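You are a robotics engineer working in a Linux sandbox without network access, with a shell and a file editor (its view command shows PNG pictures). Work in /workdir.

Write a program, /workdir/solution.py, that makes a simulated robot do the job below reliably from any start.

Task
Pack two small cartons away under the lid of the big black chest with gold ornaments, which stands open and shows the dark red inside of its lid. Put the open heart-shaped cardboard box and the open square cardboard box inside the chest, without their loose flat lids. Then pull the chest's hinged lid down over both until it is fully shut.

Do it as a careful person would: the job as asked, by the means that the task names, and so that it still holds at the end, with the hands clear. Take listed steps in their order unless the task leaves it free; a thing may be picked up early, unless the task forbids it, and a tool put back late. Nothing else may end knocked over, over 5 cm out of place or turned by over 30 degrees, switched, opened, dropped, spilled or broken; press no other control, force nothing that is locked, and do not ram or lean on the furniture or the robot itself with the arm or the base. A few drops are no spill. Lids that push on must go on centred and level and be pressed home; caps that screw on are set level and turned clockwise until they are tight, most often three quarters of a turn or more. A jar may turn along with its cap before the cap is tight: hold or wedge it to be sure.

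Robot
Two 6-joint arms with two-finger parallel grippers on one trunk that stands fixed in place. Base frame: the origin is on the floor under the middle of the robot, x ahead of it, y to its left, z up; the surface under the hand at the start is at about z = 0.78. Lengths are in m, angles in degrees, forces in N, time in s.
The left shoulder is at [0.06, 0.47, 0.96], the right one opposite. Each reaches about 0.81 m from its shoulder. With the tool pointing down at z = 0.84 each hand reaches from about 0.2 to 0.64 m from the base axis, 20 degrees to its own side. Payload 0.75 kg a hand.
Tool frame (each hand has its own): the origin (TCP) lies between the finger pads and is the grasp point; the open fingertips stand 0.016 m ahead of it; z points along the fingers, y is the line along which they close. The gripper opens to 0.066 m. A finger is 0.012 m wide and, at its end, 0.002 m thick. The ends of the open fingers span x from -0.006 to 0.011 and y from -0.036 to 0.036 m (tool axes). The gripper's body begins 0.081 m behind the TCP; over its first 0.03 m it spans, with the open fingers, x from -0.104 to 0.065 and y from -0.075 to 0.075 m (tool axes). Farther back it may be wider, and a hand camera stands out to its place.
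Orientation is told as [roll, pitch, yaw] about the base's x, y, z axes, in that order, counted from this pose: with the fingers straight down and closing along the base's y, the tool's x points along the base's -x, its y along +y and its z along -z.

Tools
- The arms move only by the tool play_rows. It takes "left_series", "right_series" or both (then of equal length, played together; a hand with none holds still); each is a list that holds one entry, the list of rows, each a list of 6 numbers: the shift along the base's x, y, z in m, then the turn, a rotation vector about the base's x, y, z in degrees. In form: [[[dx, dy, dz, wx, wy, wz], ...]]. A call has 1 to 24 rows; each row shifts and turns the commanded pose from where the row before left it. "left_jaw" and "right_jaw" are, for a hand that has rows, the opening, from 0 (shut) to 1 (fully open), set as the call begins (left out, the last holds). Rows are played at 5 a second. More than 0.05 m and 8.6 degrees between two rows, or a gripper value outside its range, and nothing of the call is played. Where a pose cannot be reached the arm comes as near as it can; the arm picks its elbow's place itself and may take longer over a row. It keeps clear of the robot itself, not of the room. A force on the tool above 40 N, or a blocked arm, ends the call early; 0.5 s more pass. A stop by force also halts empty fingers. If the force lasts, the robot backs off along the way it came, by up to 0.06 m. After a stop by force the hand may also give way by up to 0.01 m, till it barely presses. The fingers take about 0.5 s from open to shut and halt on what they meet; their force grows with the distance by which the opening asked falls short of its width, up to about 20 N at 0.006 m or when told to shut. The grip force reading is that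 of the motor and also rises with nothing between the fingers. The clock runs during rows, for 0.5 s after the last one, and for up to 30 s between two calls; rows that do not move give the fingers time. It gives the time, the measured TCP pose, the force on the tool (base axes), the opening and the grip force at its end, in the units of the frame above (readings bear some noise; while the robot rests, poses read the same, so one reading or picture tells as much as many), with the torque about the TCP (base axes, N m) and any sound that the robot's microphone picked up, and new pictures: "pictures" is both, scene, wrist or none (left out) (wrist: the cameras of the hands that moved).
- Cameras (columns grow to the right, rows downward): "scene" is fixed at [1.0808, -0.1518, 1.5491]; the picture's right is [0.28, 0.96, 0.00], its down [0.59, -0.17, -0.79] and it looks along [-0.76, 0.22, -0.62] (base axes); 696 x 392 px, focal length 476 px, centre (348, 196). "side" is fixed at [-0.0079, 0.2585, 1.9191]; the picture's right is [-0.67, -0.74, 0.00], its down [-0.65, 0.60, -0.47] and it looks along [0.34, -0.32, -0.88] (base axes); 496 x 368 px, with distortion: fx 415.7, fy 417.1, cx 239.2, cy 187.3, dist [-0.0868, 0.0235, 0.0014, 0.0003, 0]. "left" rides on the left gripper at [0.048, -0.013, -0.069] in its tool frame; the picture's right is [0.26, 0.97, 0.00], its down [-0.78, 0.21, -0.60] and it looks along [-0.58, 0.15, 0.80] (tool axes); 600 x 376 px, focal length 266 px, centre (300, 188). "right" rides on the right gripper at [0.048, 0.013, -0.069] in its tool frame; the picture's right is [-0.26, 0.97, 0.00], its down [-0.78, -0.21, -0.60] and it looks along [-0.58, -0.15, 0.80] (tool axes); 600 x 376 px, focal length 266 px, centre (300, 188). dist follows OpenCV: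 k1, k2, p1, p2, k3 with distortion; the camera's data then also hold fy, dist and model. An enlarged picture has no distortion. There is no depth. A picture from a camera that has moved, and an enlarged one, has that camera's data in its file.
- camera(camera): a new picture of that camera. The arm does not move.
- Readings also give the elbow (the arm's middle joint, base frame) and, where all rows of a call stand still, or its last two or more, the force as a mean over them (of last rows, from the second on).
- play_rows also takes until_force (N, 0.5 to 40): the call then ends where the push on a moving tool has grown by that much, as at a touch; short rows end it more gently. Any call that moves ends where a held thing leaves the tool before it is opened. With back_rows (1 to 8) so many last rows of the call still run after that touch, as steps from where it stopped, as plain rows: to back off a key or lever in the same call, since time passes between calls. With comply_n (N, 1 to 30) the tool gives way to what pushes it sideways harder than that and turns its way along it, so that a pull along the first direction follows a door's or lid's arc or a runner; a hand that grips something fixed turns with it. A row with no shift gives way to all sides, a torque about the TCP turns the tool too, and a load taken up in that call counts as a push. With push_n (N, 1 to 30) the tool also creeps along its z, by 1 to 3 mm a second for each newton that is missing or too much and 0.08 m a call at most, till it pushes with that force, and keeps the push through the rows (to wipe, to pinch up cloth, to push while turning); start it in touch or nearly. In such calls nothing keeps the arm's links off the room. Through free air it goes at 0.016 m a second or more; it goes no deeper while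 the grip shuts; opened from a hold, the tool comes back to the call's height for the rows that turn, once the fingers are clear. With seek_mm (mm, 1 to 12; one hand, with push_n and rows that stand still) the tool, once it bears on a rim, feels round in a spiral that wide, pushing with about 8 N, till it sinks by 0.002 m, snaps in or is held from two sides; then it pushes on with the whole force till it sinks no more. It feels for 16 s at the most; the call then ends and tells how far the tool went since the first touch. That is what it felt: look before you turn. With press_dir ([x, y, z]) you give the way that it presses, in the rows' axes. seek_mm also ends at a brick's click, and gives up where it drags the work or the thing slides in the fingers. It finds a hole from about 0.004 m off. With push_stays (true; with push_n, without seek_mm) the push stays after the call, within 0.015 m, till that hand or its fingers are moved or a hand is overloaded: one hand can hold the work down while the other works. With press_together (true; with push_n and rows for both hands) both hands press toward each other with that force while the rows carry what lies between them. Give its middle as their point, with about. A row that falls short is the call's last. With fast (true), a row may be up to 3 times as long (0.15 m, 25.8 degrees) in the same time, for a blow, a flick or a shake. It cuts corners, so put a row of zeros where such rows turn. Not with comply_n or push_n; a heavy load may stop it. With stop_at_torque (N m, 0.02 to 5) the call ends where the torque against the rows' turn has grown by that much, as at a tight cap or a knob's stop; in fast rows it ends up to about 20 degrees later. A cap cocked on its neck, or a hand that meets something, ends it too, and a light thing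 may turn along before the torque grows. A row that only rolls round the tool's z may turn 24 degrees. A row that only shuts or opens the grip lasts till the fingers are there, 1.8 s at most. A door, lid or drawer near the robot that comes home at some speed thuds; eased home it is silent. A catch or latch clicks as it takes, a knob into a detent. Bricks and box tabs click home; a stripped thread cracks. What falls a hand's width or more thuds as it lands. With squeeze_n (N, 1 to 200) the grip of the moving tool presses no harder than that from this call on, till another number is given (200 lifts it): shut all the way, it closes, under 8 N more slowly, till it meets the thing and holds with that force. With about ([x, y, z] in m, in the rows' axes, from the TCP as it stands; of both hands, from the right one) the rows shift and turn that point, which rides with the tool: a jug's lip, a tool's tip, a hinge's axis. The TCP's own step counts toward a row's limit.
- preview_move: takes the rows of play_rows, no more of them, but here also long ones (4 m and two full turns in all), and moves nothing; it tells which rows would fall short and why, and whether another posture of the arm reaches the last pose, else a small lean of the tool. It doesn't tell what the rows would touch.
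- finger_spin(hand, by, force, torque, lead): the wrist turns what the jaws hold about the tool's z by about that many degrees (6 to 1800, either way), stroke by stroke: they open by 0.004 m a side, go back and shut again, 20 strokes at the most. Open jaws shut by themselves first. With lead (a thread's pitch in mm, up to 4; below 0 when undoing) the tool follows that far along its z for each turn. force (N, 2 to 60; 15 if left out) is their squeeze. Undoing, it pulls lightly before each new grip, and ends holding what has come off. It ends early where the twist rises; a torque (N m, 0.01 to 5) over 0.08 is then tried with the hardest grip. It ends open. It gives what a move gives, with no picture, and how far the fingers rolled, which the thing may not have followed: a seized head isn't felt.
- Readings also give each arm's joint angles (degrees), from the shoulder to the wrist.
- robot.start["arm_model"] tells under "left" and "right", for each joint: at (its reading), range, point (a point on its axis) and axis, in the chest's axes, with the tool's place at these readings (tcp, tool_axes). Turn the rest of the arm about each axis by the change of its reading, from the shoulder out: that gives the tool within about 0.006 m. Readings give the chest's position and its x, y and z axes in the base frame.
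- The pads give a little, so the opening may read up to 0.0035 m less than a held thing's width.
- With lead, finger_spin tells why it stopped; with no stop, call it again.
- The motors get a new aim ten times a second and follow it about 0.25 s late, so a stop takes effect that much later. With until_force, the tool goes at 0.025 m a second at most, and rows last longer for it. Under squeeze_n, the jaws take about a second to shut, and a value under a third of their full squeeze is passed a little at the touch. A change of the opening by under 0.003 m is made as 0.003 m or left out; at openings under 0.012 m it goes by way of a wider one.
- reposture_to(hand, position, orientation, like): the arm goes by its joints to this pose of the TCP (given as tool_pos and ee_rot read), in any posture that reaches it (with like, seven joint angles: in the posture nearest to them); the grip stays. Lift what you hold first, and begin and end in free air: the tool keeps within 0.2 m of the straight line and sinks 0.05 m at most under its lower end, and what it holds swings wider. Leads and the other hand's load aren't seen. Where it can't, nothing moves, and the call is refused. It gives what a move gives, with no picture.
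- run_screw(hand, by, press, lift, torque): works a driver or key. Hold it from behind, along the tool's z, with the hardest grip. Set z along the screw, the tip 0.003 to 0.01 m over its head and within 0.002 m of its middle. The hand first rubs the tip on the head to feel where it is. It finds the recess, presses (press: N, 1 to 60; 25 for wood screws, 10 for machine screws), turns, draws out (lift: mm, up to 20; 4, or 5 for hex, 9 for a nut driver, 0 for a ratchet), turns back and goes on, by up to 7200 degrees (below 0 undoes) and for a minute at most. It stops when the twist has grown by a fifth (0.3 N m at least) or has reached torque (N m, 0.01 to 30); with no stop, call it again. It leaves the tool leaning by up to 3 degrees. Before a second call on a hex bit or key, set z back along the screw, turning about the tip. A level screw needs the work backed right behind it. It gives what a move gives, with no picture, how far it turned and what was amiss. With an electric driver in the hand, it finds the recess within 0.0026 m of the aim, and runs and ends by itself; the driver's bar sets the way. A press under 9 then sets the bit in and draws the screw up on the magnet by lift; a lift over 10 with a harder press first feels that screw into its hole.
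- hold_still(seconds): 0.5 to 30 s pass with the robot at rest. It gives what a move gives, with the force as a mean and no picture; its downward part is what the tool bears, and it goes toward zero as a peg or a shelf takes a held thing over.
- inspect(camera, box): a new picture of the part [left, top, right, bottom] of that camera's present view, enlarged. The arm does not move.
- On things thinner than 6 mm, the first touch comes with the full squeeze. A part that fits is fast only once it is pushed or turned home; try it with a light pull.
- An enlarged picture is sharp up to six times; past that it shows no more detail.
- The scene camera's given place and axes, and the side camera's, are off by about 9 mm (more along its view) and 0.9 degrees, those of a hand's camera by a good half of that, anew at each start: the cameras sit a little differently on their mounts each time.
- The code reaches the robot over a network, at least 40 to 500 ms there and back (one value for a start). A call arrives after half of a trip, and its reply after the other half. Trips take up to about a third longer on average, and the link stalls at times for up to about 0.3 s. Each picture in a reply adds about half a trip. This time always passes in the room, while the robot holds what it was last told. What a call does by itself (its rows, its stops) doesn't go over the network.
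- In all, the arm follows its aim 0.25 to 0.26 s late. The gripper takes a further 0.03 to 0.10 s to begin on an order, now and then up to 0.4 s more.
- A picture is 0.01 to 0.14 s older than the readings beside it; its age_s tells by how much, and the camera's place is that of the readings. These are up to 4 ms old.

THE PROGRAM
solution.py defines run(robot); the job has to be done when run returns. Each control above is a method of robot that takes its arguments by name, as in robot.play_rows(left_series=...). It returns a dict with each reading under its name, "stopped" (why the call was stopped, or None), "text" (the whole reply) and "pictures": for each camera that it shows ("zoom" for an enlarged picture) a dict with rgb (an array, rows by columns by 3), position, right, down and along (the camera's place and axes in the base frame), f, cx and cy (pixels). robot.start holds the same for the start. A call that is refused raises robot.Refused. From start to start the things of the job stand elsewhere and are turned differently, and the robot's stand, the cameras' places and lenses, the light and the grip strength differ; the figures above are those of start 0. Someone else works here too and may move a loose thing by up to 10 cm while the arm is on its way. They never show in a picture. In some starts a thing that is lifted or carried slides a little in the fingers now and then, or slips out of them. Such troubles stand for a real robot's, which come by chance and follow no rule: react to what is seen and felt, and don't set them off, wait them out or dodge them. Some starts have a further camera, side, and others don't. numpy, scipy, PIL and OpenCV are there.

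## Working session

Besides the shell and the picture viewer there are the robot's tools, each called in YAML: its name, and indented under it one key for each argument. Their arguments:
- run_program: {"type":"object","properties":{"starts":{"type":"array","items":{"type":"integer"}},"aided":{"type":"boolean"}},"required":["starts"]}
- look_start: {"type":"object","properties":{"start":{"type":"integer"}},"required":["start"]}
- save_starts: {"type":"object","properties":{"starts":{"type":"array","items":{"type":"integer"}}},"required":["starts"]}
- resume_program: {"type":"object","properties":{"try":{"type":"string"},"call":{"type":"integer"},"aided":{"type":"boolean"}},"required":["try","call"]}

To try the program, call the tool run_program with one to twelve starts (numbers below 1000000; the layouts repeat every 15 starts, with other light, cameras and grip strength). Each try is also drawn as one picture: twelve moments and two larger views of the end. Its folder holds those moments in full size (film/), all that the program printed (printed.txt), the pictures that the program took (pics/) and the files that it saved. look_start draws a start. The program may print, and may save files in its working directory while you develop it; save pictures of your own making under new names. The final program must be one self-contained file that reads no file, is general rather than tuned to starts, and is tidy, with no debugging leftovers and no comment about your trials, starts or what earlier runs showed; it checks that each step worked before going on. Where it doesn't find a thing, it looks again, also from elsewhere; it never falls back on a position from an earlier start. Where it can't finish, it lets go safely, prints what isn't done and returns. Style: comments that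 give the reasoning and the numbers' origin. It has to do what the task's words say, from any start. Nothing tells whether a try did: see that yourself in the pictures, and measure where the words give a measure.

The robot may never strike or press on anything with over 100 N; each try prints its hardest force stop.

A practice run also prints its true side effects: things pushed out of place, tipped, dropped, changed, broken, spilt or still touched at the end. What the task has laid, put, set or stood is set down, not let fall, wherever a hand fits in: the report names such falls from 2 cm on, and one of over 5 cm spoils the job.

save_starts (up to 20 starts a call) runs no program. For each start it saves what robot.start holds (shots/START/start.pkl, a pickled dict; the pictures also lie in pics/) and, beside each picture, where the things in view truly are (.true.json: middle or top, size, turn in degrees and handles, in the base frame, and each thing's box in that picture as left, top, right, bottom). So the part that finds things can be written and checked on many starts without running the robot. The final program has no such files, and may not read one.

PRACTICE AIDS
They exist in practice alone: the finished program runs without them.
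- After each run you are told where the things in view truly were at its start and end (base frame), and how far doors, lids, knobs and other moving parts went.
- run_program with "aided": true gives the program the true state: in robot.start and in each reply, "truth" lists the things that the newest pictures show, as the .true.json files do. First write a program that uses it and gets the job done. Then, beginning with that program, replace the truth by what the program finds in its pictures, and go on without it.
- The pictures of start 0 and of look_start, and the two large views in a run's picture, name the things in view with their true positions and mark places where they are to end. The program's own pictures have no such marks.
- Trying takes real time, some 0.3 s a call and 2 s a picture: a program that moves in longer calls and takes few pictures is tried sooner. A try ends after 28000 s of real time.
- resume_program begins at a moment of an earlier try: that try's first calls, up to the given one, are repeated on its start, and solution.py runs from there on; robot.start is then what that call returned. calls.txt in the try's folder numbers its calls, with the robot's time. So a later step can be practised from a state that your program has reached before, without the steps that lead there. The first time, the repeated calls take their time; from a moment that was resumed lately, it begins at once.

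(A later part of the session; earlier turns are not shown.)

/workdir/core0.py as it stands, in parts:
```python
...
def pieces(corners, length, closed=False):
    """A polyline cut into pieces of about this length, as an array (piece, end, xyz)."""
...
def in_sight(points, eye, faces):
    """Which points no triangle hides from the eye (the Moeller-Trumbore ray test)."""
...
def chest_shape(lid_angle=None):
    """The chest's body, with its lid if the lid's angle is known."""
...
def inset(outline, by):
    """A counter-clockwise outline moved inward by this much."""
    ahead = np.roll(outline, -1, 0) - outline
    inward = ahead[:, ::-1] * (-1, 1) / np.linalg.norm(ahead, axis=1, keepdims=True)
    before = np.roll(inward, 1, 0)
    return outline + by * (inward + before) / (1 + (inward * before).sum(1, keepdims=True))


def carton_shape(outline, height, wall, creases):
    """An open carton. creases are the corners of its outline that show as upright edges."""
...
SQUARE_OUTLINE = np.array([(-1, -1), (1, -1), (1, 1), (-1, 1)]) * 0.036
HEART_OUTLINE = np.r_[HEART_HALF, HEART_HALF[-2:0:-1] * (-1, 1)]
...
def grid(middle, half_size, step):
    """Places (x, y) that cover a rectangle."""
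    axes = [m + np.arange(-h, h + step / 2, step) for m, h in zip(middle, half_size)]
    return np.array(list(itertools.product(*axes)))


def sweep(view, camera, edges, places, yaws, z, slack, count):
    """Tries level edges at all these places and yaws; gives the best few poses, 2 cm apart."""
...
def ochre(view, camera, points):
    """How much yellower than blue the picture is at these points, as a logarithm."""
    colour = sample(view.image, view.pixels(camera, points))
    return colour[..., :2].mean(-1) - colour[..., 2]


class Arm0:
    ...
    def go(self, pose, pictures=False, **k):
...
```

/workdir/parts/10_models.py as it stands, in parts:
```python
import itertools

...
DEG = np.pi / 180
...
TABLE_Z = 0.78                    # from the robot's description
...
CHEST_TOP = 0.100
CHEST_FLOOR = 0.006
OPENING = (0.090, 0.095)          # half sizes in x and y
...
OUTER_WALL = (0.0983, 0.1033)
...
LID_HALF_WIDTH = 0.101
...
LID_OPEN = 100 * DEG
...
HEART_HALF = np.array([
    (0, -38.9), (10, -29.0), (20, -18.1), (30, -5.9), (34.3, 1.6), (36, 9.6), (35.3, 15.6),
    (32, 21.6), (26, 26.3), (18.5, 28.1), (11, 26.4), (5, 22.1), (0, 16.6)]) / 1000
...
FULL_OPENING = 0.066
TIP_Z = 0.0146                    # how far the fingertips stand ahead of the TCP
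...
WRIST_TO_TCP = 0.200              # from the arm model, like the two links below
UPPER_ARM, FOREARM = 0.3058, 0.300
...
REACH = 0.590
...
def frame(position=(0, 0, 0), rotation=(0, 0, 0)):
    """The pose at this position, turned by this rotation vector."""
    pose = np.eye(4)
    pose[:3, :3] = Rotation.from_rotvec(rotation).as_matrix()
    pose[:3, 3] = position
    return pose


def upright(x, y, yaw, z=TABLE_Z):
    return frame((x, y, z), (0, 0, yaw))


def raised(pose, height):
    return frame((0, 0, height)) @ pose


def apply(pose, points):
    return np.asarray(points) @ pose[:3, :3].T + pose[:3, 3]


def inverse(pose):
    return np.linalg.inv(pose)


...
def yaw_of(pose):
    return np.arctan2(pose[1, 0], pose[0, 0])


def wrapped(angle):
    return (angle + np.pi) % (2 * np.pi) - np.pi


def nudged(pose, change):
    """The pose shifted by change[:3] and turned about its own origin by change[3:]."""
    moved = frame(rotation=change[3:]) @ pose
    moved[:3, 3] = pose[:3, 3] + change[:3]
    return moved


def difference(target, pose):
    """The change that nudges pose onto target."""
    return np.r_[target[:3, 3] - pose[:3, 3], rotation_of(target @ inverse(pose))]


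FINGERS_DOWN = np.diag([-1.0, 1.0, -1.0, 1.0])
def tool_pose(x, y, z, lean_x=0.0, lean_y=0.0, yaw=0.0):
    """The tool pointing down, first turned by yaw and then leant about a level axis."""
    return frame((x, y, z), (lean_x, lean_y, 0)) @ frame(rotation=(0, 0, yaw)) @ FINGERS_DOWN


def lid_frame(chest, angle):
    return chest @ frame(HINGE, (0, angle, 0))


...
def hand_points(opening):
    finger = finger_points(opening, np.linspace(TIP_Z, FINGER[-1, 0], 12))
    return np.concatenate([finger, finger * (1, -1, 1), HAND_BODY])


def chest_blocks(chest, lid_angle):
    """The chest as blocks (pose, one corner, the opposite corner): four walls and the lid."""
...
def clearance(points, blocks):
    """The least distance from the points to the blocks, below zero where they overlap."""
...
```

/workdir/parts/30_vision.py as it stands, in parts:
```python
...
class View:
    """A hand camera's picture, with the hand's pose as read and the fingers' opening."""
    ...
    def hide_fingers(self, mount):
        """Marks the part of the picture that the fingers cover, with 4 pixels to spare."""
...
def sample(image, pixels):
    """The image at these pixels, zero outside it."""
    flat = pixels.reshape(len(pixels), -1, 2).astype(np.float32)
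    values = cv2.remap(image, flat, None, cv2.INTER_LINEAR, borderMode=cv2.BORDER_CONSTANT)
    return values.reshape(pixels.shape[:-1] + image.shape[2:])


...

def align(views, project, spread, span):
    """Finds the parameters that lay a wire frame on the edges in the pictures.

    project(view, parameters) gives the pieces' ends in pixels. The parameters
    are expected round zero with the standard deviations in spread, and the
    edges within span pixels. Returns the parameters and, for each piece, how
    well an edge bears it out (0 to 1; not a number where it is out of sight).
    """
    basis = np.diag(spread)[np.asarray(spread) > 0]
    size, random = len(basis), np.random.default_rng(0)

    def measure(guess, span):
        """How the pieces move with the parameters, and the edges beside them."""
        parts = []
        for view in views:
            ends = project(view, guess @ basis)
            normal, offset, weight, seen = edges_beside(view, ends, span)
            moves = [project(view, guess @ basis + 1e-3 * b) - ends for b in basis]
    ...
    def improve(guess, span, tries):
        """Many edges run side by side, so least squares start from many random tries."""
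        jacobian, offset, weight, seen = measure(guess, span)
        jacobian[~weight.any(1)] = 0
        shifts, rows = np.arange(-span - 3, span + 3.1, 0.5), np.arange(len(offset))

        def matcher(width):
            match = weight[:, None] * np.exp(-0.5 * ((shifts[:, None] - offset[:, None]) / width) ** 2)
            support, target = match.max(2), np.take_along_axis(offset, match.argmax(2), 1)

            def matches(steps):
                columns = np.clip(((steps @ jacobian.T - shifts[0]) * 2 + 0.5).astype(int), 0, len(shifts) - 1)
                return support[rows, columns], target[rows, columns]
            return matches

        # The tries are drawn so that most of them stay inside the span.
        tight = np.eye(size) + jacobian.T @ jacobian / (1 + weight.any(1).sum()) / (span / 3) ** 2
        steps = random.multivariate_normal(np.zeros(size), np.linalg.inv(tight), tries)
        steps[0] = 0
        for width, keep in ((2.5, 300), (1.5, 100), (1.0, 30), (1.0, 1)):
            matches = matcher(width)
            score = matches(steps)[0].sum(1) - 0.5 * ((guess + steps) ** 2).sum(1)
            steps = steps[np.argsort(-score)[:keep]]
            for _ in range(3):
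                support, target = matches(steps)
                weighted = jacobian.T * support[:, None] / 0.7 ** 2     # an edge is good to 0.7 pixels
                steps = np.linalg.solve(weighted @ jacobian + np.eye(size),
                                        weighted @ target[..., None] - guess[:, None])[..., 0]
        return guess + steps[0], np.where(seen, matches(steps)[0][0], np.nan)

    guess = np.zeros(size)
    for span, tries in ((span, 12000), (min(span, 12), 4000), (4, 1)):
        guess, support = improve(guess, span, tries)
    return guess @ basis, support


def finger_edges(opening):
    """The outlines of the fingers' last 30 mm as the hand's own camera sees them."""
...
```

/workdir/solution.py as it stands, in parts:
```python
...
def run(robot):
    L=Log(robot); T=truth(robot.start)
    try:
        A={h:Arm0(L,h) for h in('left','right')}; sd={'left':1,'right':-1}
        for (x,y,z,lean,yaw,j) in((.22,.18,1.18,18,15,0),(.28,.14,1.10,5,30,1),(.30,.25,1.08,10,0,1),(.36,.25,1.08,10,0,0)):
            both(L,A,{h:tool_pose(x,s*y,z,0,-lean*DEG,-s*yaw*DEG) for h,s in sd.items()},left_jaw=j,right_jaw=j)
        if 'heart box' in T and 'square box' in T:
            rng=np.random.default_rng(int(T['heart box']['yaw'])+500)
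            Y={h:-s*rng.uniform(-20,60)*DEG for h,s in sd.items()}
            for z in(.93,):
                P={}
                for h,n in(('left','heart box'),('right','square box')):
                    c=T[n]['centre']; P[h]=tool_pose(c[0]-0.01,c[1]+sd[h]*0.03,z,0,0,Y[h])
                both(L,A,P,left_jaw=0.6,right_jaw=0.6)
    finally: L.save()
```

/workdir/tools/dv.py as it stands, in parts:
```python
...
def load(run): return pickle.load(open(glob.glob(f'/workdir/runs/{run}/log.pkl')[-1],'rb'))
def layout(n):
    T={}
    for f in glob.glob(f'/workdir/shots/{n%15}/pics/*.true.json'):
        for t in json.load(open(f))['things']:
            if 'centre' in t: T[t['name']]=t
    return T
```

View /workdir/out/m1.png

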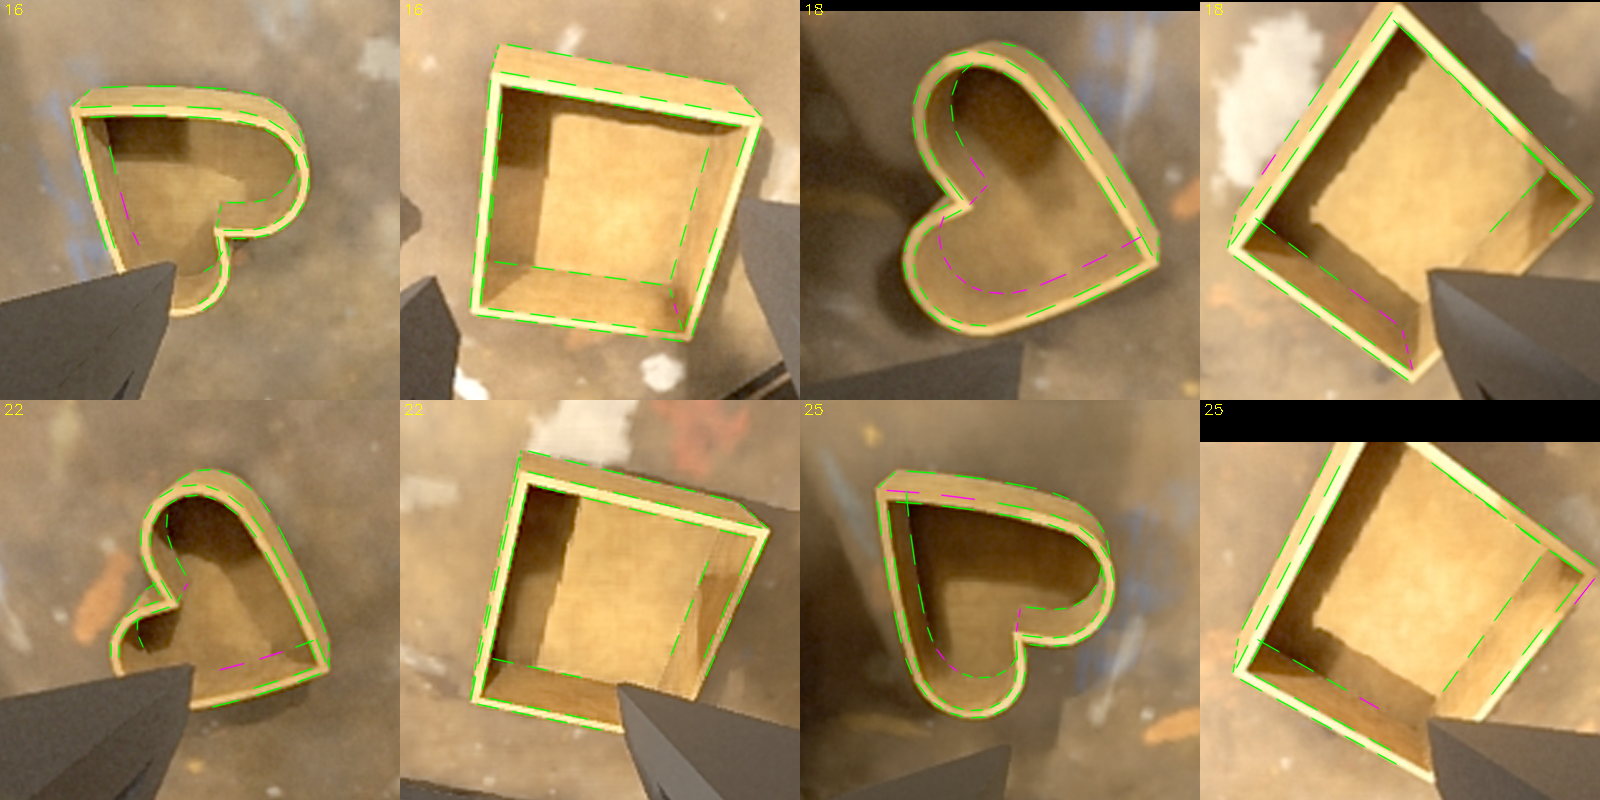

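```bash
cd /workdir && python - <<'E'
s=open('parts/30_vision.py').read()
s=s.replace('''def align(views, project, spread, span):''','''def align(views, project, covariance, span):''')
s=s.replace('''    are expected round zero with the standard deviations in spread, and the
    edges within span pixels. Returns the parameters and, for each piece, how
    well an edge bears it out (0 to 1; not a number where it is out of sight).
    """
    basis = np.diag(spread)[np.asarray(spread) > 0]
''','''    are expected round zero with this covariance, and the edges within span
    pixels. Returns the parameters, their new covariance and, for each piece,
    how well an edge bears it out (0 to 1; not a number if out of the picture).
    """
    basis = np.linalg.cholesky(covariance).T
''')
s=s.replace('''                steps = np.linalg.solve(weighted @ jacobian + np.eye(size),
                                        weighted @ target[..., None] - guess[:, None])[..., 0]
        return guess + steps[0], np.where(seen, matches(steps)[0][0], np.nan)
''','''                certainty = weighted @ jacobian + np.eye(size)
                steps = np.linalg.solve(certainty, weighted @ target[..., None] - guess[:, None])[..., 0]
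        return guess + steps[0], certainty[0], np.where(seen, matches(steps)[0][0], np.nan)
''')
s=s.replace('''        guess, support = improve(guess, span, tries)
    return guess @ basis, support
''','''        guess, certainty, support = improve(guess, span, tries)
    return guess @ basis, basis.T @ np.linalg.solve(certainty, basis), support
''')
open('parts/30_vision.py','w').write(s)
E
cat > parts/40_arm.py <<'E'
# ---------------------------------------------------------------------------
# The arms
# ---------------------------------------------------------------------------

class Mishap(Exception):
    """A step has not worked out."""


class Arm:
    """One arm. Poses given to it are true ones: it allows for the error of its readings."""

    def __init__(self, robot, name, side, error):
        self.robot, self.name, self.side = robot, name, side
        self.error = error          # kept up to date by Belief
        start = robot.start
        self.shoulder = np.array(start["chest position"]) + start["arm_model"][name]["point"][1]
        self.take(start)
        self.command = self.reading
        self.jaw = None
        self.load = None            # a carton in the fingers
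        picture = start["pictures"][name]
        camera = frame(picture["position"])
        axes = np.array([picture[axis] for axis in ("right", "down", "along")]).T
        camera[:3, :3] = Rotation.from_matrix(axes).as_matrix()
        self.stated_mount = self.mount = inverse(self.reading) @ camera

    def take(self, reply):
        """Notes the readings in a reply, and the picture if it has one."""
        pose = frame(reply[self.name + "_tool_pos"])
        pose[:3, :3] = Rotation.from_euler("xyz", reply[self.name + "_ee_rot"], degrees=True).as_matrix()
        self.reading = pose @ FINGERS_DOWN
        self.opening = reply[self.name + "_gripper_width"]
        picture = reply.get("pictures", {}).get(self.name)
        self.view = None if picture is None else View(picture, self.reading, self.opening)

    @property
    def pose(self):
        return nudged(self.reading, self.error)

    @property
    def camera(self):
        return self.pose @ self.mount

    def calibrate(self, views):
        """Finds where the camera truly sits from where it shows the open fingers.

        It is off by some 4 mm and 0.3 degrees in each axis, up to 40 pixels at the fingertips.
        """
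        def project(view, change):
            return view.pixels(nudged(self.stated_mount, change), finger_edges(view.opening))

        change, _, support = align(views, project, np.diag([0.005] * 3 + [0.3 * DEG] * 3) ** 2, 60)
        if np.nanmean(support) > 0.55:
            self.mount = nudged(self.stated_mount, change)
        return np.nanmean(support) > 0.55

    # What the joints allow

    def wrist_offset(self, pose):
        return pose[:3, 3] - WRIST_TO_TCP * pose[:3, 2] - self.shoulder

    def heading(self, point):
        return np.arctan2(point[1] - self.shoulder[1], point[0] - self.shoulder[0])

    def wrist_angles(self, pose):
        """How far the wrist is bent and the hand is rolled, with the elbow up."""
        out, along = self.wrist_offset(pose), pose[:3, 2]
        span = np.linalg.norm(out)
        cosine = (span ** 2 + FOREARM ** 2 - UPPER_ARM ** 2) / (2 * span * FOREARM)
        droop = np.arccos(np.clip(cosine, -1, 1)) - np.arcsin(out[2] / span)
        forearm = np.r_[out[:2] / np.linalg.norm(out[:2]) * np.cos(droop), -np.sin(droop)]
        axis = np.cross(forearm, along)
        return np.arccos(forearm @ along), np.arctan2(np.cross(axis, pose[:3, 1]) @ along, axis @ pose[:3, 1])

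    def reaches(self, pose):
        """The wrist bends to 126 degrees and rolls to 175, and spins about when it is straight."""
        if not 0.22 < np.linalg.norm(self.wrist_offset(pose)) <= REACH:
            return False
        bend, roll = self.wrist_angles(pose)
        return 12 * DEG < bend < 122 * DEG and abs(roll) < 155 * DEG

    def eased(self, pose):
        """The pose, leant outward as far as it takes to bring the wrist within reach."""
        out = self.wrist_offset(pose)
        axis = np.array([out[1], -out[0], 0]) / np.linalg.norm(out[:2])
        for _ in range(30):
            if np.linalg.norm(self.wrist_offset(pose)) <= REACH:
                break
            pose = nudged(pose, np.r_[0, 0, 0, axis * DEG])
        return pose

    def route(self, start, end, step=0.03):
        """Poses from start to end, a row apart. The hand rolls the way that its joint allows."""
        def numbers(pose):
            axis = np.cross((0, 0, -1), pose[:3, 2])
            lean = axis * np.arccos(np.clip(-pose[2, 2], -1, 1)) / max(np.linalg.norm(axis), 1e-9)
            yaw = yaw_of(frame(rotation=-lean) @ pose @ FINGERS_DOWN)
            heading = self.heading(self.shoulder + self.wrist_offset(pose))
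            return np.r_[pose[:3, 3], lean[:2], heading + wrapped(yaw - heading)]

        first = numbers(start)
        way = numbers(end) - first
        turn = np.linalg.norm(way[3:5]) + abs(way[5])
        rows = int(max(np.linalg.norm(way[:3]) / step, turn / (step * 200 * DEG))) + 1
        return [tool_pose(*(first + way * (k + 1) / rows)) for k in range(rows)]

    # Moving

    def rows_through(self, commands, step):
        """The rows that take the commanded pose through these ones."""
        rows = []
        for command in commands:
            for pose in self.route(self.command, command, step):
                change = difference(pose, self.command)
                rows.append([float(value) for value in np.r_[change[:3], change[3:] / DEG]])
                self.command = pose
        return rows

    def rows_to(self, poses):
        return self.rows_through([nudged(pose, -self.error) for pose in poses], 0.032)

    def move(self, poses, jaw=None, look=False):
        """Goes through these poses. Joint friction leaves the hand up to 2 cm off."""
        play({self: self.rows_to(poses)}, jaw, look)

    def shift_to(self, pose, step=0.008):
        """Asks for the way from where the hand truly is, which carries the friction's share along."""
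        command = nudged(self.command, difference(pose, self.pose))
        # Friction and weight account for 3 cm at most; more means that the hand is held up.
        if np.linalg.norm(command[:3, 3] - nudged(pose, -self.error)[:3, 3]) > 0.04:
            raise Mishap(f"the {self.name} hand does not follow")
        play({self: self.rows_through([command], step)})

    def glide(self, pose, tolerance=0.002, stage=0.025):
        """Goes straight and exactly to a pose, in stages that each make up for the last one's miss.

        The last stage is a short one, so that an overshoot is small where it matters.
        """
        start = self.pose
        way = difference(pose, start)
        length = np.linalg.norm(way[:3])
        for left in np.arange(0.008, length - 0.008, stage)[::-1]:
            self.shift_to(self.eased(nudged(start, way * (1 - left / length))))
        for _ in range(4):
            self.shift_to(pose)
            if np.linalg.norm(self.pose[:3, 3] - pose[:3, 3]) < tolerance:
                break

    def set_jaw(self, jaw):
        """The fingers take up to a second with their delay, which the still rows give them."""
        play({self: [STILL] * 4}, jaw)

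    def look(self):
        """The hand camera's view from where the arm rests."""
        if self.view is None:
            play({self: []}, look=True)
        self.view.hide_fingers(self.mount)
        return self.view


STILL = [0.0] * 6


def play(rows, jaw=None, look=False):
    """Plays rows for one arm or both, 24 to a call; a stop raises a Mishap."""
    # The arms follow 0.25 s late and a picture is up to 0.14 s old: a still row lets them catch up.
    count = max(len(r) for r in rows.values()) + 1
    for first in range(0, count, 24):
        call = {"pictures": "wrist"} if look and first + 24 >= count else {}
        for arm, series in rows.items():
            call[arm.name + "_series"] = [(series + [STILL] * count)[first:min(first + 24, count)]]
            if jaw is not None:
                call[arm.name + "_jaw"] = arm.jaw = jaw
        reply = arm.robot.play_rows(**call)
        for arm in rows:
            arm.take(reply)
            if reply["stopped"]:
                arm.command = arm.reading
        if reply["stopped"]:
            raise Mishap(f"a move was stopped ({reply['stopped']})")


E
cat > parts/50_belief.py <<'E'
# ---------------------------------------------------------------------------
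# What is known about the places of things
# ---------------------------------------------------------------------------

class Thing:
    """Something that stands level; its x, y and yaw are three numbers of the Belief."""

    def __init__(self, name, shape, belief, first):
        self.name, self.shape = name, shape
        self.slot = np.arange(first, first + 3)
        self.place = belief.state[first:first + 3]
        self.z = TABLE_Z
        self.found = False

    @property
    def pose(self):
        return upright(*self.place, self.z)

    def faces(self):
        return apply(self.pose, self.shape.faces)


class Carton(Thing):
    def __init__(self, name, belief, first, outline, height, creases, walls, yaws):
        """walls: the points (x, y, direction) of the outline where a wall may be pinched."""
        super().__init__(name, carton_shape(outline, height, WALL, creases), belief, first)
        self.outline, self.height, self.walls, self.yaws = outline, height, walls, yaws
        rings = [pieces(np.c_[outline, np.full(len(outline), z)], 0.018, True)[:, 0] for z in (0, height)]
        self.hull = np.concatenate(rings)
        self.rim = pieces(np.c_[inset(outline, WALL / 2), np.full(len(outline), height)], 0.006, True)
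        self.held = None            # its pose in the tool frame while it is carried

    @property
    def inside(self):
        return self.found and self.z > TABLE_Z

    def block(self):
        return self.pose, self.hull.min(0), self.hull.max(0)

    def rim_glow(self, view, camera, pose):
        """By how much, as a logarithm, the rim outshines what lies 5 mm to either side of it."""
        across = np.cross(self.rim[:, 1] - self.rim[:, 0], (0, 0, 1))
        across *= 0.005 / np.linalg.norm(across, axis=1, keepdims=True)
        points = self.rim.mean(1, keepdims=True) + across[:, None] * np.array([[-1], [0], [1]])
        pixels = view.pixels(camera, apply(pose, points))
        light = sample(view.image, pixels)[sample(view.free, pixels).min(1) > 0.99][..., :2].mean(-1)
        return np.median(light @ (-0.5, 1, -0.5)) if len(light) else 0.0


WALL = 0.003
Sighting = namedtuple("Sighting", "state covariance support seen")


class Belief:
    """A Kalman filter over the errors of both hands' readings and the places of three things.

    One picture of a thing of known shape tells how the hand stands to it. The
    readings are good in position (4 mm) and poor in angle (2.5 degrees), so
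    pictures from several places sort out whose error is whose.
    """

    HAND_ERROR = np.r_[[0.004] * 3, [2.5 * DEG] * 3]
    # From one posture to another the errors change by about this much.
    HAND_DRIFT = np.r_[[0.002] * 3, [0.8 * DEG] * 3]
    THING_DRIFT = np.array([0.001, 0.001, 0.3 * DEG])

    def __init__(self):
        self.state = np.zeros(21)
        self.covariance = np.diag(np.r_[self.HAND_ERROR, self.HAND_ERROR, np.ones(9)] ** 2)

    @staticmethod
    def hand_slot(side):
        return slice(0, 6) if side > 0 else slice(6, 12)

    def sighting(self, arm, view, thing, screens, span, guess=None):
        """Fits a thing to a view, starting from where it is believed to be or from a new guess.

        screens are faces of other things that may hide it. Nothing is changed yet.
        """
        state, covariance = self.state.copy(), self.covariance.copy()
        slots = np.r_[np.arange(21)[self.hand_slot(arm.side)], thing.slot]
        covariance[slots, slots] += np.r_[self.HAND_DRIFT, self.THING_DRIFT] ** 2
        z = thing.z
        if guess is not None:
            state[thing.slot], z = (guess[0, 3], guess[1, 3], yaw_of(guess)), guess[2, 3]
            covariance[thing.slot, :] = covariance[:, thing.slot] = 0
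            covariance[thing.slot, thing.slot] = np.array([0.03, 0.03, 8 * DEG]) ** 2
        pose = upright(*state[thing.slot], z)
        faces = np.concatenate([apply(pose, thing.shape.faces), *screens])
        shown = in_sight(apply(pose, thing.shape.edges.mean(1)), arm.camera[:3, 3], faces)
        if not (shown & thing.shape.key).any():
            return Sighting(state, covariance, 0.0, 0.0)

        def project(view, change):
            numbers = state[slots] + change
            camera = nudged(view.reading, numbers[:6]) @ arm.mount
            return view.pixels(camera, apply(upright(*numbers[6:], z), thing.shape.edges[shown]))

        before = covariance[np.ix_(slots, slots)]
        change, after, support = align([view], project, before, span)
        gain = covariance[:, slots] @ np.linalg.inv(before)
        return Sighting(state + gain @ change, covariance - gain @ (before - after) @ gain.T,
                        *rating(support, thing.shape, shown))

    def accept(self, sighting):
        self.state[:], self.covariance = sighting.state, sighting.covariance


def rating(support, shape, shown):
    """How well the edges in sight are borne out, and what share of the key edges is in sight."""
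    seen = np.isfinite(support)
    weight = seen * np.where(shape.key[shown], 1.0, 0.5)
    return np.nansum(support * weight) / max(weight.sum(), 1), (seen & shape.key[shown]).sum() / shape.key.sum()


E
cat > parts/60_job.py <<'E'
# ---------------------------------------------------------------------------
# The job
# ---------------------------------------------------------------------------

# The part of the table that is searched, as middle and half size: all that the hands reach.
TABLE_AREA = ((0.42, 0.0), (0.22, 0.50))
PINCH_DEPTH = 0.002     # the TCP below the rim: the fingertips stay 8 mm above the heart's floor
PINCH_JAW = 0.40        # 26 mm: over 10 mm of room on both sides of a wall
RELEASE_JAW = 0.20      # 13 mm: lets go without the fingers' backs nearing anything

Plan = namedtuple("Plan", "merit arm grip")


class Job:
    def __init__(self, robot):
        self.belief = belief = Belief()
        self.arms = [Arm(robot, name, side, belief.state[belief.hand_slot(side)])
                     for name, side in (("left", 1), ("right", -1))]
        self.chest = Thing("chest", chest_shape(LID_OPEN), belief, 12)
        self.lid_angle = LID_OPEN
        # The heart is pinched in the middle of one of its two straight sides.
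        (x, y), (dx, dy) = HEART_HALF[2], HEART_HALF[3] - HEART_HALF[1]
        slope = np.arctan2(dy, dx)
        self.cartons = [
            Carton("heart-shaped box", belief, 15, HEART_OUTLINE, 0.028, (0, len(HEART_HALF) - 1),
                   [(x, y, slope), (-x, y, -slope)], np.arange(0, 360, 12) * DEG),
            Carton("square box", belief, 18, SQUARE_OUTLINE, 0.035, range(4),
                   [(0.036 * np.sin(a), -0.036 * np.cos(a), a) for a in np.arange(4) * 90 * DEG],
                   np.arange(0, 90, 9) * DEG)]

    # -- Seeing ---------------------------------------------------------------

    def screens(self, arm, thing):
        """The faces that may hide a thing from a hand's camera."""
        faces = [self.chest.faces()] if thing is not self.chest and self.chest.found else []
        if arm.load:
            faces.append(apply(arm.pose @ arm.load.held, arm.load.shape.faces))
        return faces

    def track_chest(self, arm):
        """Fits the chest where it is believed to be. Tells whether it is there."""
        sighting = self.belief.sighting(arm, arm.look(), self.chest, self.screens(arm, self.chest), 30)
        trace("track chest", sighting.support, sighting.seen)
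        good = sighting.support > 0.55 and sighting.seen > 0.25
        if good:
            self.belief.accept(sighting)
        return good

    def spot_chest(self, arm):
        """Searches a view for the chest, standing anywhere and open toward the robot."""
        view, shape = arm.look(), self.chest.shape
        guesses = sweep(view, arm.camera, shape.edges[shape.key], grid((0.45, 0), (0.18, 0.30), 0.006),
                        np.arange(-40, 41, 4) * DEG, TABLE_Z, 2, 4)
        sightings = [self.belief.sighting(arm, view, self.chest, self.screens(arm, self.chest), 20, g)
                     for g in guesses]
        # Clutter bears out about 0.4 of any wire frame, the chest itself 0.65 and more.
        best = max(sightings, key=lambda s: (s.support - 0.4) * s.seen, default=None)
        trace("spot chest", *[(s.support, s.seen) for s in sightings])
        if best is None or best.support < 0.6 or best.seen < 0.5:
            return False
        self.belief.accept(best)
        self.chest.found = True
        return True

    def spot_carton(self, arm, carton, area=TABLE_AREA):
        """Searches a view for a carton that stands in this area, on the table or in the chest."""
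        view, camera = arm.look(), arm.camera
        places = grid(*area, 0.004)
        local = np.abs(apply(inverse(self.chest.pose), np.c_[places, np.zeros(len(places))])[:, :2])
        # No carton's middle comes nearer than 3 cm to a wall.
        levels = ((TABLE_Z, (local > np.add(OUTER_WALL, 0.025)).any(1)),
                  (TABLE_Z + CHEST_FLOOR, (local < np.subtract(OPENING, 0.025)).all(1)))
        # The nearer the camera, the more pixels lie between two places of the grid.
        slack = int(np.clip(round(0.002 * view.focal / (camera[2, 3] - TABLE_Z - carton.height)), 1, 5))
        patch = np.c_[grid((0, 0), (0.018, 0.018), 0.012), np.full(16, carton.height)]
        best, best_merit = None, 0
        for z, allowed in levels:
            if not allowed.any():
                continue
            # Cardboard is yellower than most of the table: only the yellowest places are tried.
            points = np.c_[places[allowed], np.full(allowed.sum(), z)][:, None] + patch
            free = sample(view.free, view.pixels(camera, points))
            yellow = (ochre(view, camera, points) * free).sum(1) / (free.sum(1) + 3)
            likely = places[allowed][np.argsort(-yellow)[:2000]]
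            for guess in sweep(view, camera, carton.shape.edges[carton.shape.key], likely, carton.yaws, z, slack, 3):
                sighting = self.belief.sighting(arm, view, carton, self.screens(arm, carton), 6 + 3 * slack, guess)
                seen_from = nudged(view.reading, sighting.state[self.belief.hand_slot(arm.side)]) @ arm.mount
                glow = carton.rim_glow(view, seen_from, upright(*sighting.state[carton.slot], z))
                merit = (sighting.support - 0.4) * sighting.seen
                trace("  carton", sighting.state[carton.slot], z, sighting.support, sighting.seen, glow)
                if sighting.support > 0.58 and sighting.seen > 0.45 and glow > 0.15 and merit > best_merit:
                    best, best_merit = (sighting, z), merit
        if best is None:
            return False
        self.belief.accept(best[0])
        carton.z, carton.found = best[1], True
        return True

    def measure_load(self, arm):
        """Measures how the carton sits in the fingers; a Mishap if it is not there."""
        carton, view = arm.load, arm.look()
        # Between the pads it can slide and swing in their plane, but hardly across it.
        spread = np.array([0.005, 0.002, 0.005, 4 * DEG, 10 * DEG, 3 * DEG])
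        for span in (60, 20):
            held = carton.held
            shown = in_sight(apply(held, carton.shape.edges.mean(1)), arm.mount[:3, 3], apply(held, carton.shape.faces))

            def moved(change):
                return frame(change[:3], change[3:]) @ held

            change, _, support = align(
                [view], lambda v, change: v.pixels(arm.mount, apply(moved(change), carton.shape.edges[shown])),
                np.diag(spread ** 2), span)
            carton.held = moved(change)
            trace("load", change[:3] * 1000, change[3:] / DEG, *rating(support, carton.shape, shown), arm.opening)
        if rating(support, carton.shape, shown)[0] < 0.5:
            raise Mishap(f"the {carton.name} is not seen in the fingers")

    # -- Getting about ----------------------------------------------------------

    def obstacles(self, but=None):
        blocks = chest_blocks(self.chest.pose, self.lid_angle) if self.chest.found else []
        return blocks + [c.block() for c in self.cartons if c.found and c is not but]

    def room(self, arm, poses):
        """The least clearance of the hand and its load at these poses."""
        points = hand_points(FULL_OPENING if arm.load is None else 0.0)
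        if arm.load:
            points = np.r_[points, apply(arm.load.held, arm.load.hull)]
        return clearance(np.concatenate([apply(pose, points) for pose in poses]), self.obstacles(arm.load))

    def travel(self, arm, goal, jaw=None, look=False):
        """Goes to a pose in free air: straight if that keeps 3 cm clear, else higher and nearer the robot."""
        start = arm.pose

        def aside(pose, height, back):
            return frame((-back, 0, max(0.0, TABLE_Z + height - pose[2, 3]))) @ pose

        ways = [[goal]] + [[aside(start, height, 0), aside(start, height, back), aside(goal, height, back),
                            aside(goal, height, 0), goal]
                           for back in (0, 0.05, 0.10) for height in (0.18, 0.24, 0.32)]
        wanted = min(0.03, self.room(arm, [start, goal]) - 0.001)
        best, most = None, -np.inf
        for way in ways:
            poses = [arm.eased(pose) for a, b in zip([start] + way, way)
                     if not np.allclose(a, b) for pose in arm.route(a, b)]
            room = self.room(arm, poses) if poses else wanted
            if room > most:
                best, most = poses, room
            if room >= wanted:
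                break
        trace("travel", arm.name, goal[:3, 3], len(best), most, wanted)
        if most < min(wanted, 0.01):
            raise Mishap(f"the {arm.name} hand has no clear way")
        arm.move(best, jaw, look)

    def park_pose(self, arm):
        return tool_pose(0.28, arm.side * 0.45, TABLE_Z + 0.34)

    def make_way_for(self, arm):
        for other in self.arms:
            if other is not arm and np.linalg.norm(other.pose[:3, 3] - self.park_pose(other)[:3, 3]) > 0.06:
                self.travel(other, self.park_pose(other), jaw=1.0)

    def viewpoints(self, arm, point, distance, ahead):
        """Poses from which the camera shows a point, so far ahead of the fingers' direction."""
        self.make_way_for(arm)
        target = arm.mount[:3, 3] + distance * np.array([-np.sin(ahead), 0, np.cos(ahead)])
        for swing in np.array([0, 30, -30, 60, -60]) * DEG:
            for lean in np.array([0, 10, -10, 20, 30]) * DEG:
                yaw = 0.7 * arm.heading(point) + swing * arm.side
                pose = tool_pose(*point, yaw=yaw) @ frame(rotation=(0, -lean, 0)) @ frame(-target)
                if arm.reaches(pose) and self.room(arm, [pose]) > 0.04 and in_sight(
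                        np.array([point]), (pose @ arm.mount)[:3, 3], self.chest.faces()).all():
                    yield pose
                    break

    # -- Finding things -----------------------------------------------------------

    def survey(self):
        """Calibrates both cameras, and finds the chest and whichever cartons show."""
        finger_views = {arm: [arm.view] for arm in self.arms}
        calibrated = set()
        # High up and leaning forward, with the fingers shut, a camera sees its half of the table.
        for x, y, lean, yaw in ((0.21, 0.18, 16, 15), (0.26, 0.20, 22, 0), (0.20, 0.30, 20, 30), (0.18, 0.15, 8, 0)):
            poses = {arm: tool_pose(x, arm.side * y, TABLE_Z + 0.39, 0, -lean * DEG, -arm.side * yaw * DEG)
                     for arm in self.arms}
            play({arm: arm.rows_to([pose]) + [STILL] for arm, pose in poses.items()}, 1.0, look=True)
            for arm in self.arms:
                finger_views[arm].append(arm.view)
                if arm not in calibrated and arm.calibrate(finger_views[arm][-2:]):
                    calibrated.add(arm)
            play({arm: [STILL] * 4 for arm in self.arms}, 0.0, look=True)
            for arm in self.arms:
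                if not (self.chest.found and self.track_chest(arm)):
                    self.spot_chest(arm)
            if self.chest.found and len(calibrated) == len(self.arms):
                break
        if not self.chest.found:
            raise Mishap("the open chest was not found")
        for arm, carton in itertools.product(self.arms, self.cartons):
            if not carton.found:
                self.spot_carton(arm, carton, self.own_half(arm))

    @staticmethod
    def own_half(arm):
        (x, y), (half_x, half_y) = TABLE_AREA
        return (x, y + arm.side * (half_y / 2 - 0.05)), (half_x, half_y / 2 + 0.05)

    def inspect_chest(self, arm):
        """Looks at the whole chest between the open fingers, which sets this hand's error right."""
        middle = apply(self.chest.pose, (0, 0, CHEST_TOP))
        for pose in itertools.islice(self.viewpoints(arm, middle, 0.36, 30 * DEG), 3):
            self.travel(arm, pose, jaw=1.0, look=True)
            if self.track_chest(arm) or self.spot_chest(arm):
                return
        raise Mishap("the chest is not seen")

    def search(self, carton, near=None):
        """Looks for a carton: round the place where it was last, in the chest, then all over the table."""
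        carton.found = False
        spots = [self.chest.place[:2]] + list(grid((0.40, 0), (0.08, 0.32), 0.16))
        if near is not None:
            spots = [near] * 2 + sorted(spots, key=lambda spot: np.linalg.norm(spot - near))
        for count, spot in enumerate(spots):
            arm = min(self.arms, key=lambda arm: np.linalg.norm(arm.shoulder[:2] - spot))
            poses = list(self.viewpoints(arm, (*spot, TABLE_Z + 0.03), 0.36, 17 * DEG))
            if poses:
                self.travel(arm, poses[count % 2 % len(poses)], jaw=1.0, look=True)
                self.track_chest(arm)
                if self.spot_carton(arm, carton):
                    return
        raise Mishap(f"the {carton.name} was not found")

    # -- Planning -------------------------------------------------------------------

    def placing(self, arm, carton, held):
        """The best tool pose that stands a carton, held like this, on the chest's floor, and its merit."""
        chest = self.chest.pose
        blocks = self.obstacles(carton)
        if not any(other.inside for other in self.cartons if other is not carton):
            # The half of the floor on the other arm's side stays free for the other carton.
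            blocks.append((chest, (-1, min(0, -arm.side), 0), (1, max(0, -arm.side), 0.01)))
        hand, grip = hand_points(RELEASE_JAW * FULL_OPENING), inverse(held)
        options = []
        for (x, y), yaw in itertools.product(grid((0, 0), (0.039, 0.045), 0.015), np.arange(0, 360, 15) * DEG):
            stand = chest @ upright(x, y, yaw, CHEST_FLOOR)
            if np.linalg.norm(arm.wrist_offset(stand @ grip)) <= REACH:
                options.append((min(clearance(apply(stand, carton.hull), blocks), 0.011), stand @ grip))
        best = (-np.inf, None)
        for room, pose in sorted(options, key=lambda option: -option[0]):
            if room <= max(best[0], 0):
                break
            if arm.reaches(pose):
                # Rolled round, the camera would look away from the chest.
                merit = min(room, clearance(apply(pose, hand), blocks)) - 0.002 * abs(arm.wrist_angles(pose)[1])
                best = max(best, (merit, pose), key=lambda option: option[0])
        return best

    def pick_merit(self, arm, carton, grip):
        pose = carton.pose @ grip
        if not arm.reaches(pose):
            return -np.inf
        room = clearance(apply(pose, hand_points(PINCH_JAW * FULL_OPENING)), self.obstacles(carton))
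        # The table's clutter begins behind the cartons, so a wall that faces the robot is better.
        beyond = pose[0, 3] - carton.place[0] + 0.036
        return min(room - 0.003, 0.012) - 0.03 * beyond - 0.001 * abs(arm.wrist_angles(pose)[1])

    def plan(self, carton):
        """Chooses arm, wall and lean for the most room both at the pick and in the chest.

        The open hand is too narrow for either carton, so it pinches one wall. It may
        lean along that wall, which extends the reach and lifts parts of the hand.
        """
        best = Plan(0.0, None, None)
        for lean, arm in itertools.product(np.array([0, 8, -8, 16, -16, 24, -24]) * DEG, self.arms):
            cost = 0.008 * abs(lean)
            for flip in (0, np.pi):
                grips = [upright(x, y, direction, carton.height - PINCH_DEPTH)
                         @ tool_pose(0, WALL / 2, 0, yaw=flip) @ frame(rotation=(0, lean, 0))
                         for x, y, direction in carton.walls]
                merit, grip = max(((self.pick_merit(arm, carton, g), g) for g in grips), key=lambda pair: pair[0])
                if merit - cost > best.merit:
                    merit = min(merit, self.placing(arm, carton, inverse(grip))[0]) - cost
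                    best = max(best, Plan(merit, arm, grip), key=lambda plan: plan.merit)
        if best.arm is None:
            raise Mishap(f"no hand has room to take the {carton.name}")
        trace("plan", best.arm.name, best.merit, best.grip[:3, 3], np.arccos(-best.grip[2, 2]) / DEG)
        return best

    # -- Packing --------------------------------------------------------------------

    def pick(self, carton):
        """Pinches a wall and lifts the carton. Returns the arm that holds it."""
        _, arm, grip = self.plan(carton)
        self.inspect_chest(arm)
        self.spot_carton(arm, carton, (carton.place[:2], (0.04, 0.04)))
        _, arm, grip = self.plan(carton)
        self.make_way_for(arm)
        self.travel(arm, arm.eased(raised(carton.pose @ grip, 0.11)), jaw=PINCH_JAW)
        # Someone may move the carton meanwhile, so it is looked at down to the last 4 cm.
        for height in (0.08, 0.04):
            aim = carton.pose @ grip
            arm.glide(arm.eased(raised(aim, height)), 0.004, 0.04)
            before = carton.pose
            if not self.spot_carton(arm, carton, (carton.place[:2], (0.02, 0.02))):
                carton.found = False
                raise Mishap(f"the {carton.name} is no longer where it was")
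            # The square looks the same after a quarter turn.
            period = carton.yaws[-1] + carton.yaws[1]
            carton.place[2] += period * round((yaw_of(before) - carton.place[2]) / period)
            shift = difference(carton.pose, before)
            trace("shift", shift[:3] * 1000, shift[5] / DEG, self.pick_merit(arm, carton, grip))
            if abs(shift[5]) > 15 * DEG or self.pick_merit(arm, carton, grip) < -0.003:
                raise Mishap(f"the {carton.name} has been moved")
        arm.glide(arm.eased(raised(carton.pose @ grip, 0.028)), 0.004)
        arm.glide(carton.pose @ grip)
        trace("at grip", difference(carton.pose @ grip, arm.pose)[:3] * 1000, difference(carton.pose @ grip, arm.pose)[3:] / DEG)
        arm.set_jaw(0.0)
        # Empty fingers read 0, and about 1 mm with a wall between their soft pads.
        if not 0.0004 < arm.opening < 0.006:
            raise Mishap(f"the fingers missed the {carton.name}")
        arm.load, carton.held, carton.found = carton, inverse(grip), False
        arm.glide(arm.eased(raised(arm.pose, 0.04)), 0.02)
        self.measure_load(arm)
        return arm

    def put(self, arm):
        """Carries the carton over the chest, lowers it to the floor and lets go."""
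        carton = arm.load
        merit, pose = self.placing(arm, carton, carton.held)
        if pose is None:
            raise Mishap(f"there is no room for the {carton.name}")
        trace("placing", merit, apply(inverse(self.chest.pose), (pose @ carton.held)[:3, 3]), arm.wrist_angles(pose)[1] / DEG)
        stand = inverse(self.chest.pose) @ pose @ carton.held

        def aim(height):
            return arm.eased(raised(self.chest.pose @ stand @ inverse(carton.held), height))

        self.travel(arm, aim(CHEST_TOP + 0.045), look=True)
        self.measure_load(arm)
        if not self.track_chest(arm):
            raise Mishap("the chest is not where it was")
        arm.glide(aim(CHEST_TOP + 0.005), 0.004)
        self.measure_load(arm)
        self.track_chest(arm)
        arm.glide(aim(0.03), 0.004)
        self.measure_load(arm)
        arm.glide(aim(0.0))
        trace("at floor", difference(aim(0), arm.pose)[:3] * 1000, difference(aim(0), arm.pose)[3:] / DEG)
        arm.set_jaw(RELEASE_JAW)
        placed = arm.pose @ carton.held
        arm.load = None
        carton.place[:] = *placed[:2, 3], yaw_of(placed)
        arm.glide(arm.eased(raised(arm.pose, 0.12)), 0.02, 0.03)
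        self.track_chest(arm)
        self.spot_carton(arm, carton, (carton.place[:2], (0.02, 0.02)))

    def rise(self, arm):
        """After a mishap: lets go of nothing that is held, and goes straight up into free air."""
        if arm.load and arm.opening < 0.0004:
            arm.load.place[:2] = (arm.pose @ arm.load.held)[:2, 3]
            arm.load = None
        if arm.load is None and arm.pose[2, 3] < TABLE_Z + 0.16:
            arm.set_jaw(max(arm.jaw, RELEASE_JAW))
        if arm.pose[2, 3] < TABLE_Z + 0.16:
            arm.glide(arm.eased(raised(arm.pose, TABLE_Z + 0.18 - arm.pose[2, 3])), 0.02, 0.03)

    def pack(self, carton):
        for _ in range(6):
            try:
                holder = next((arm for arm in self.arms if arm.load), None)
                if holder is None:
                    if not carton.found:
                        self.search(carton, carton.place[:2].copy() if carton.place.any() else None)
                    if carton.inside:
                        print(f"The {carton.name} stands in the chest.")
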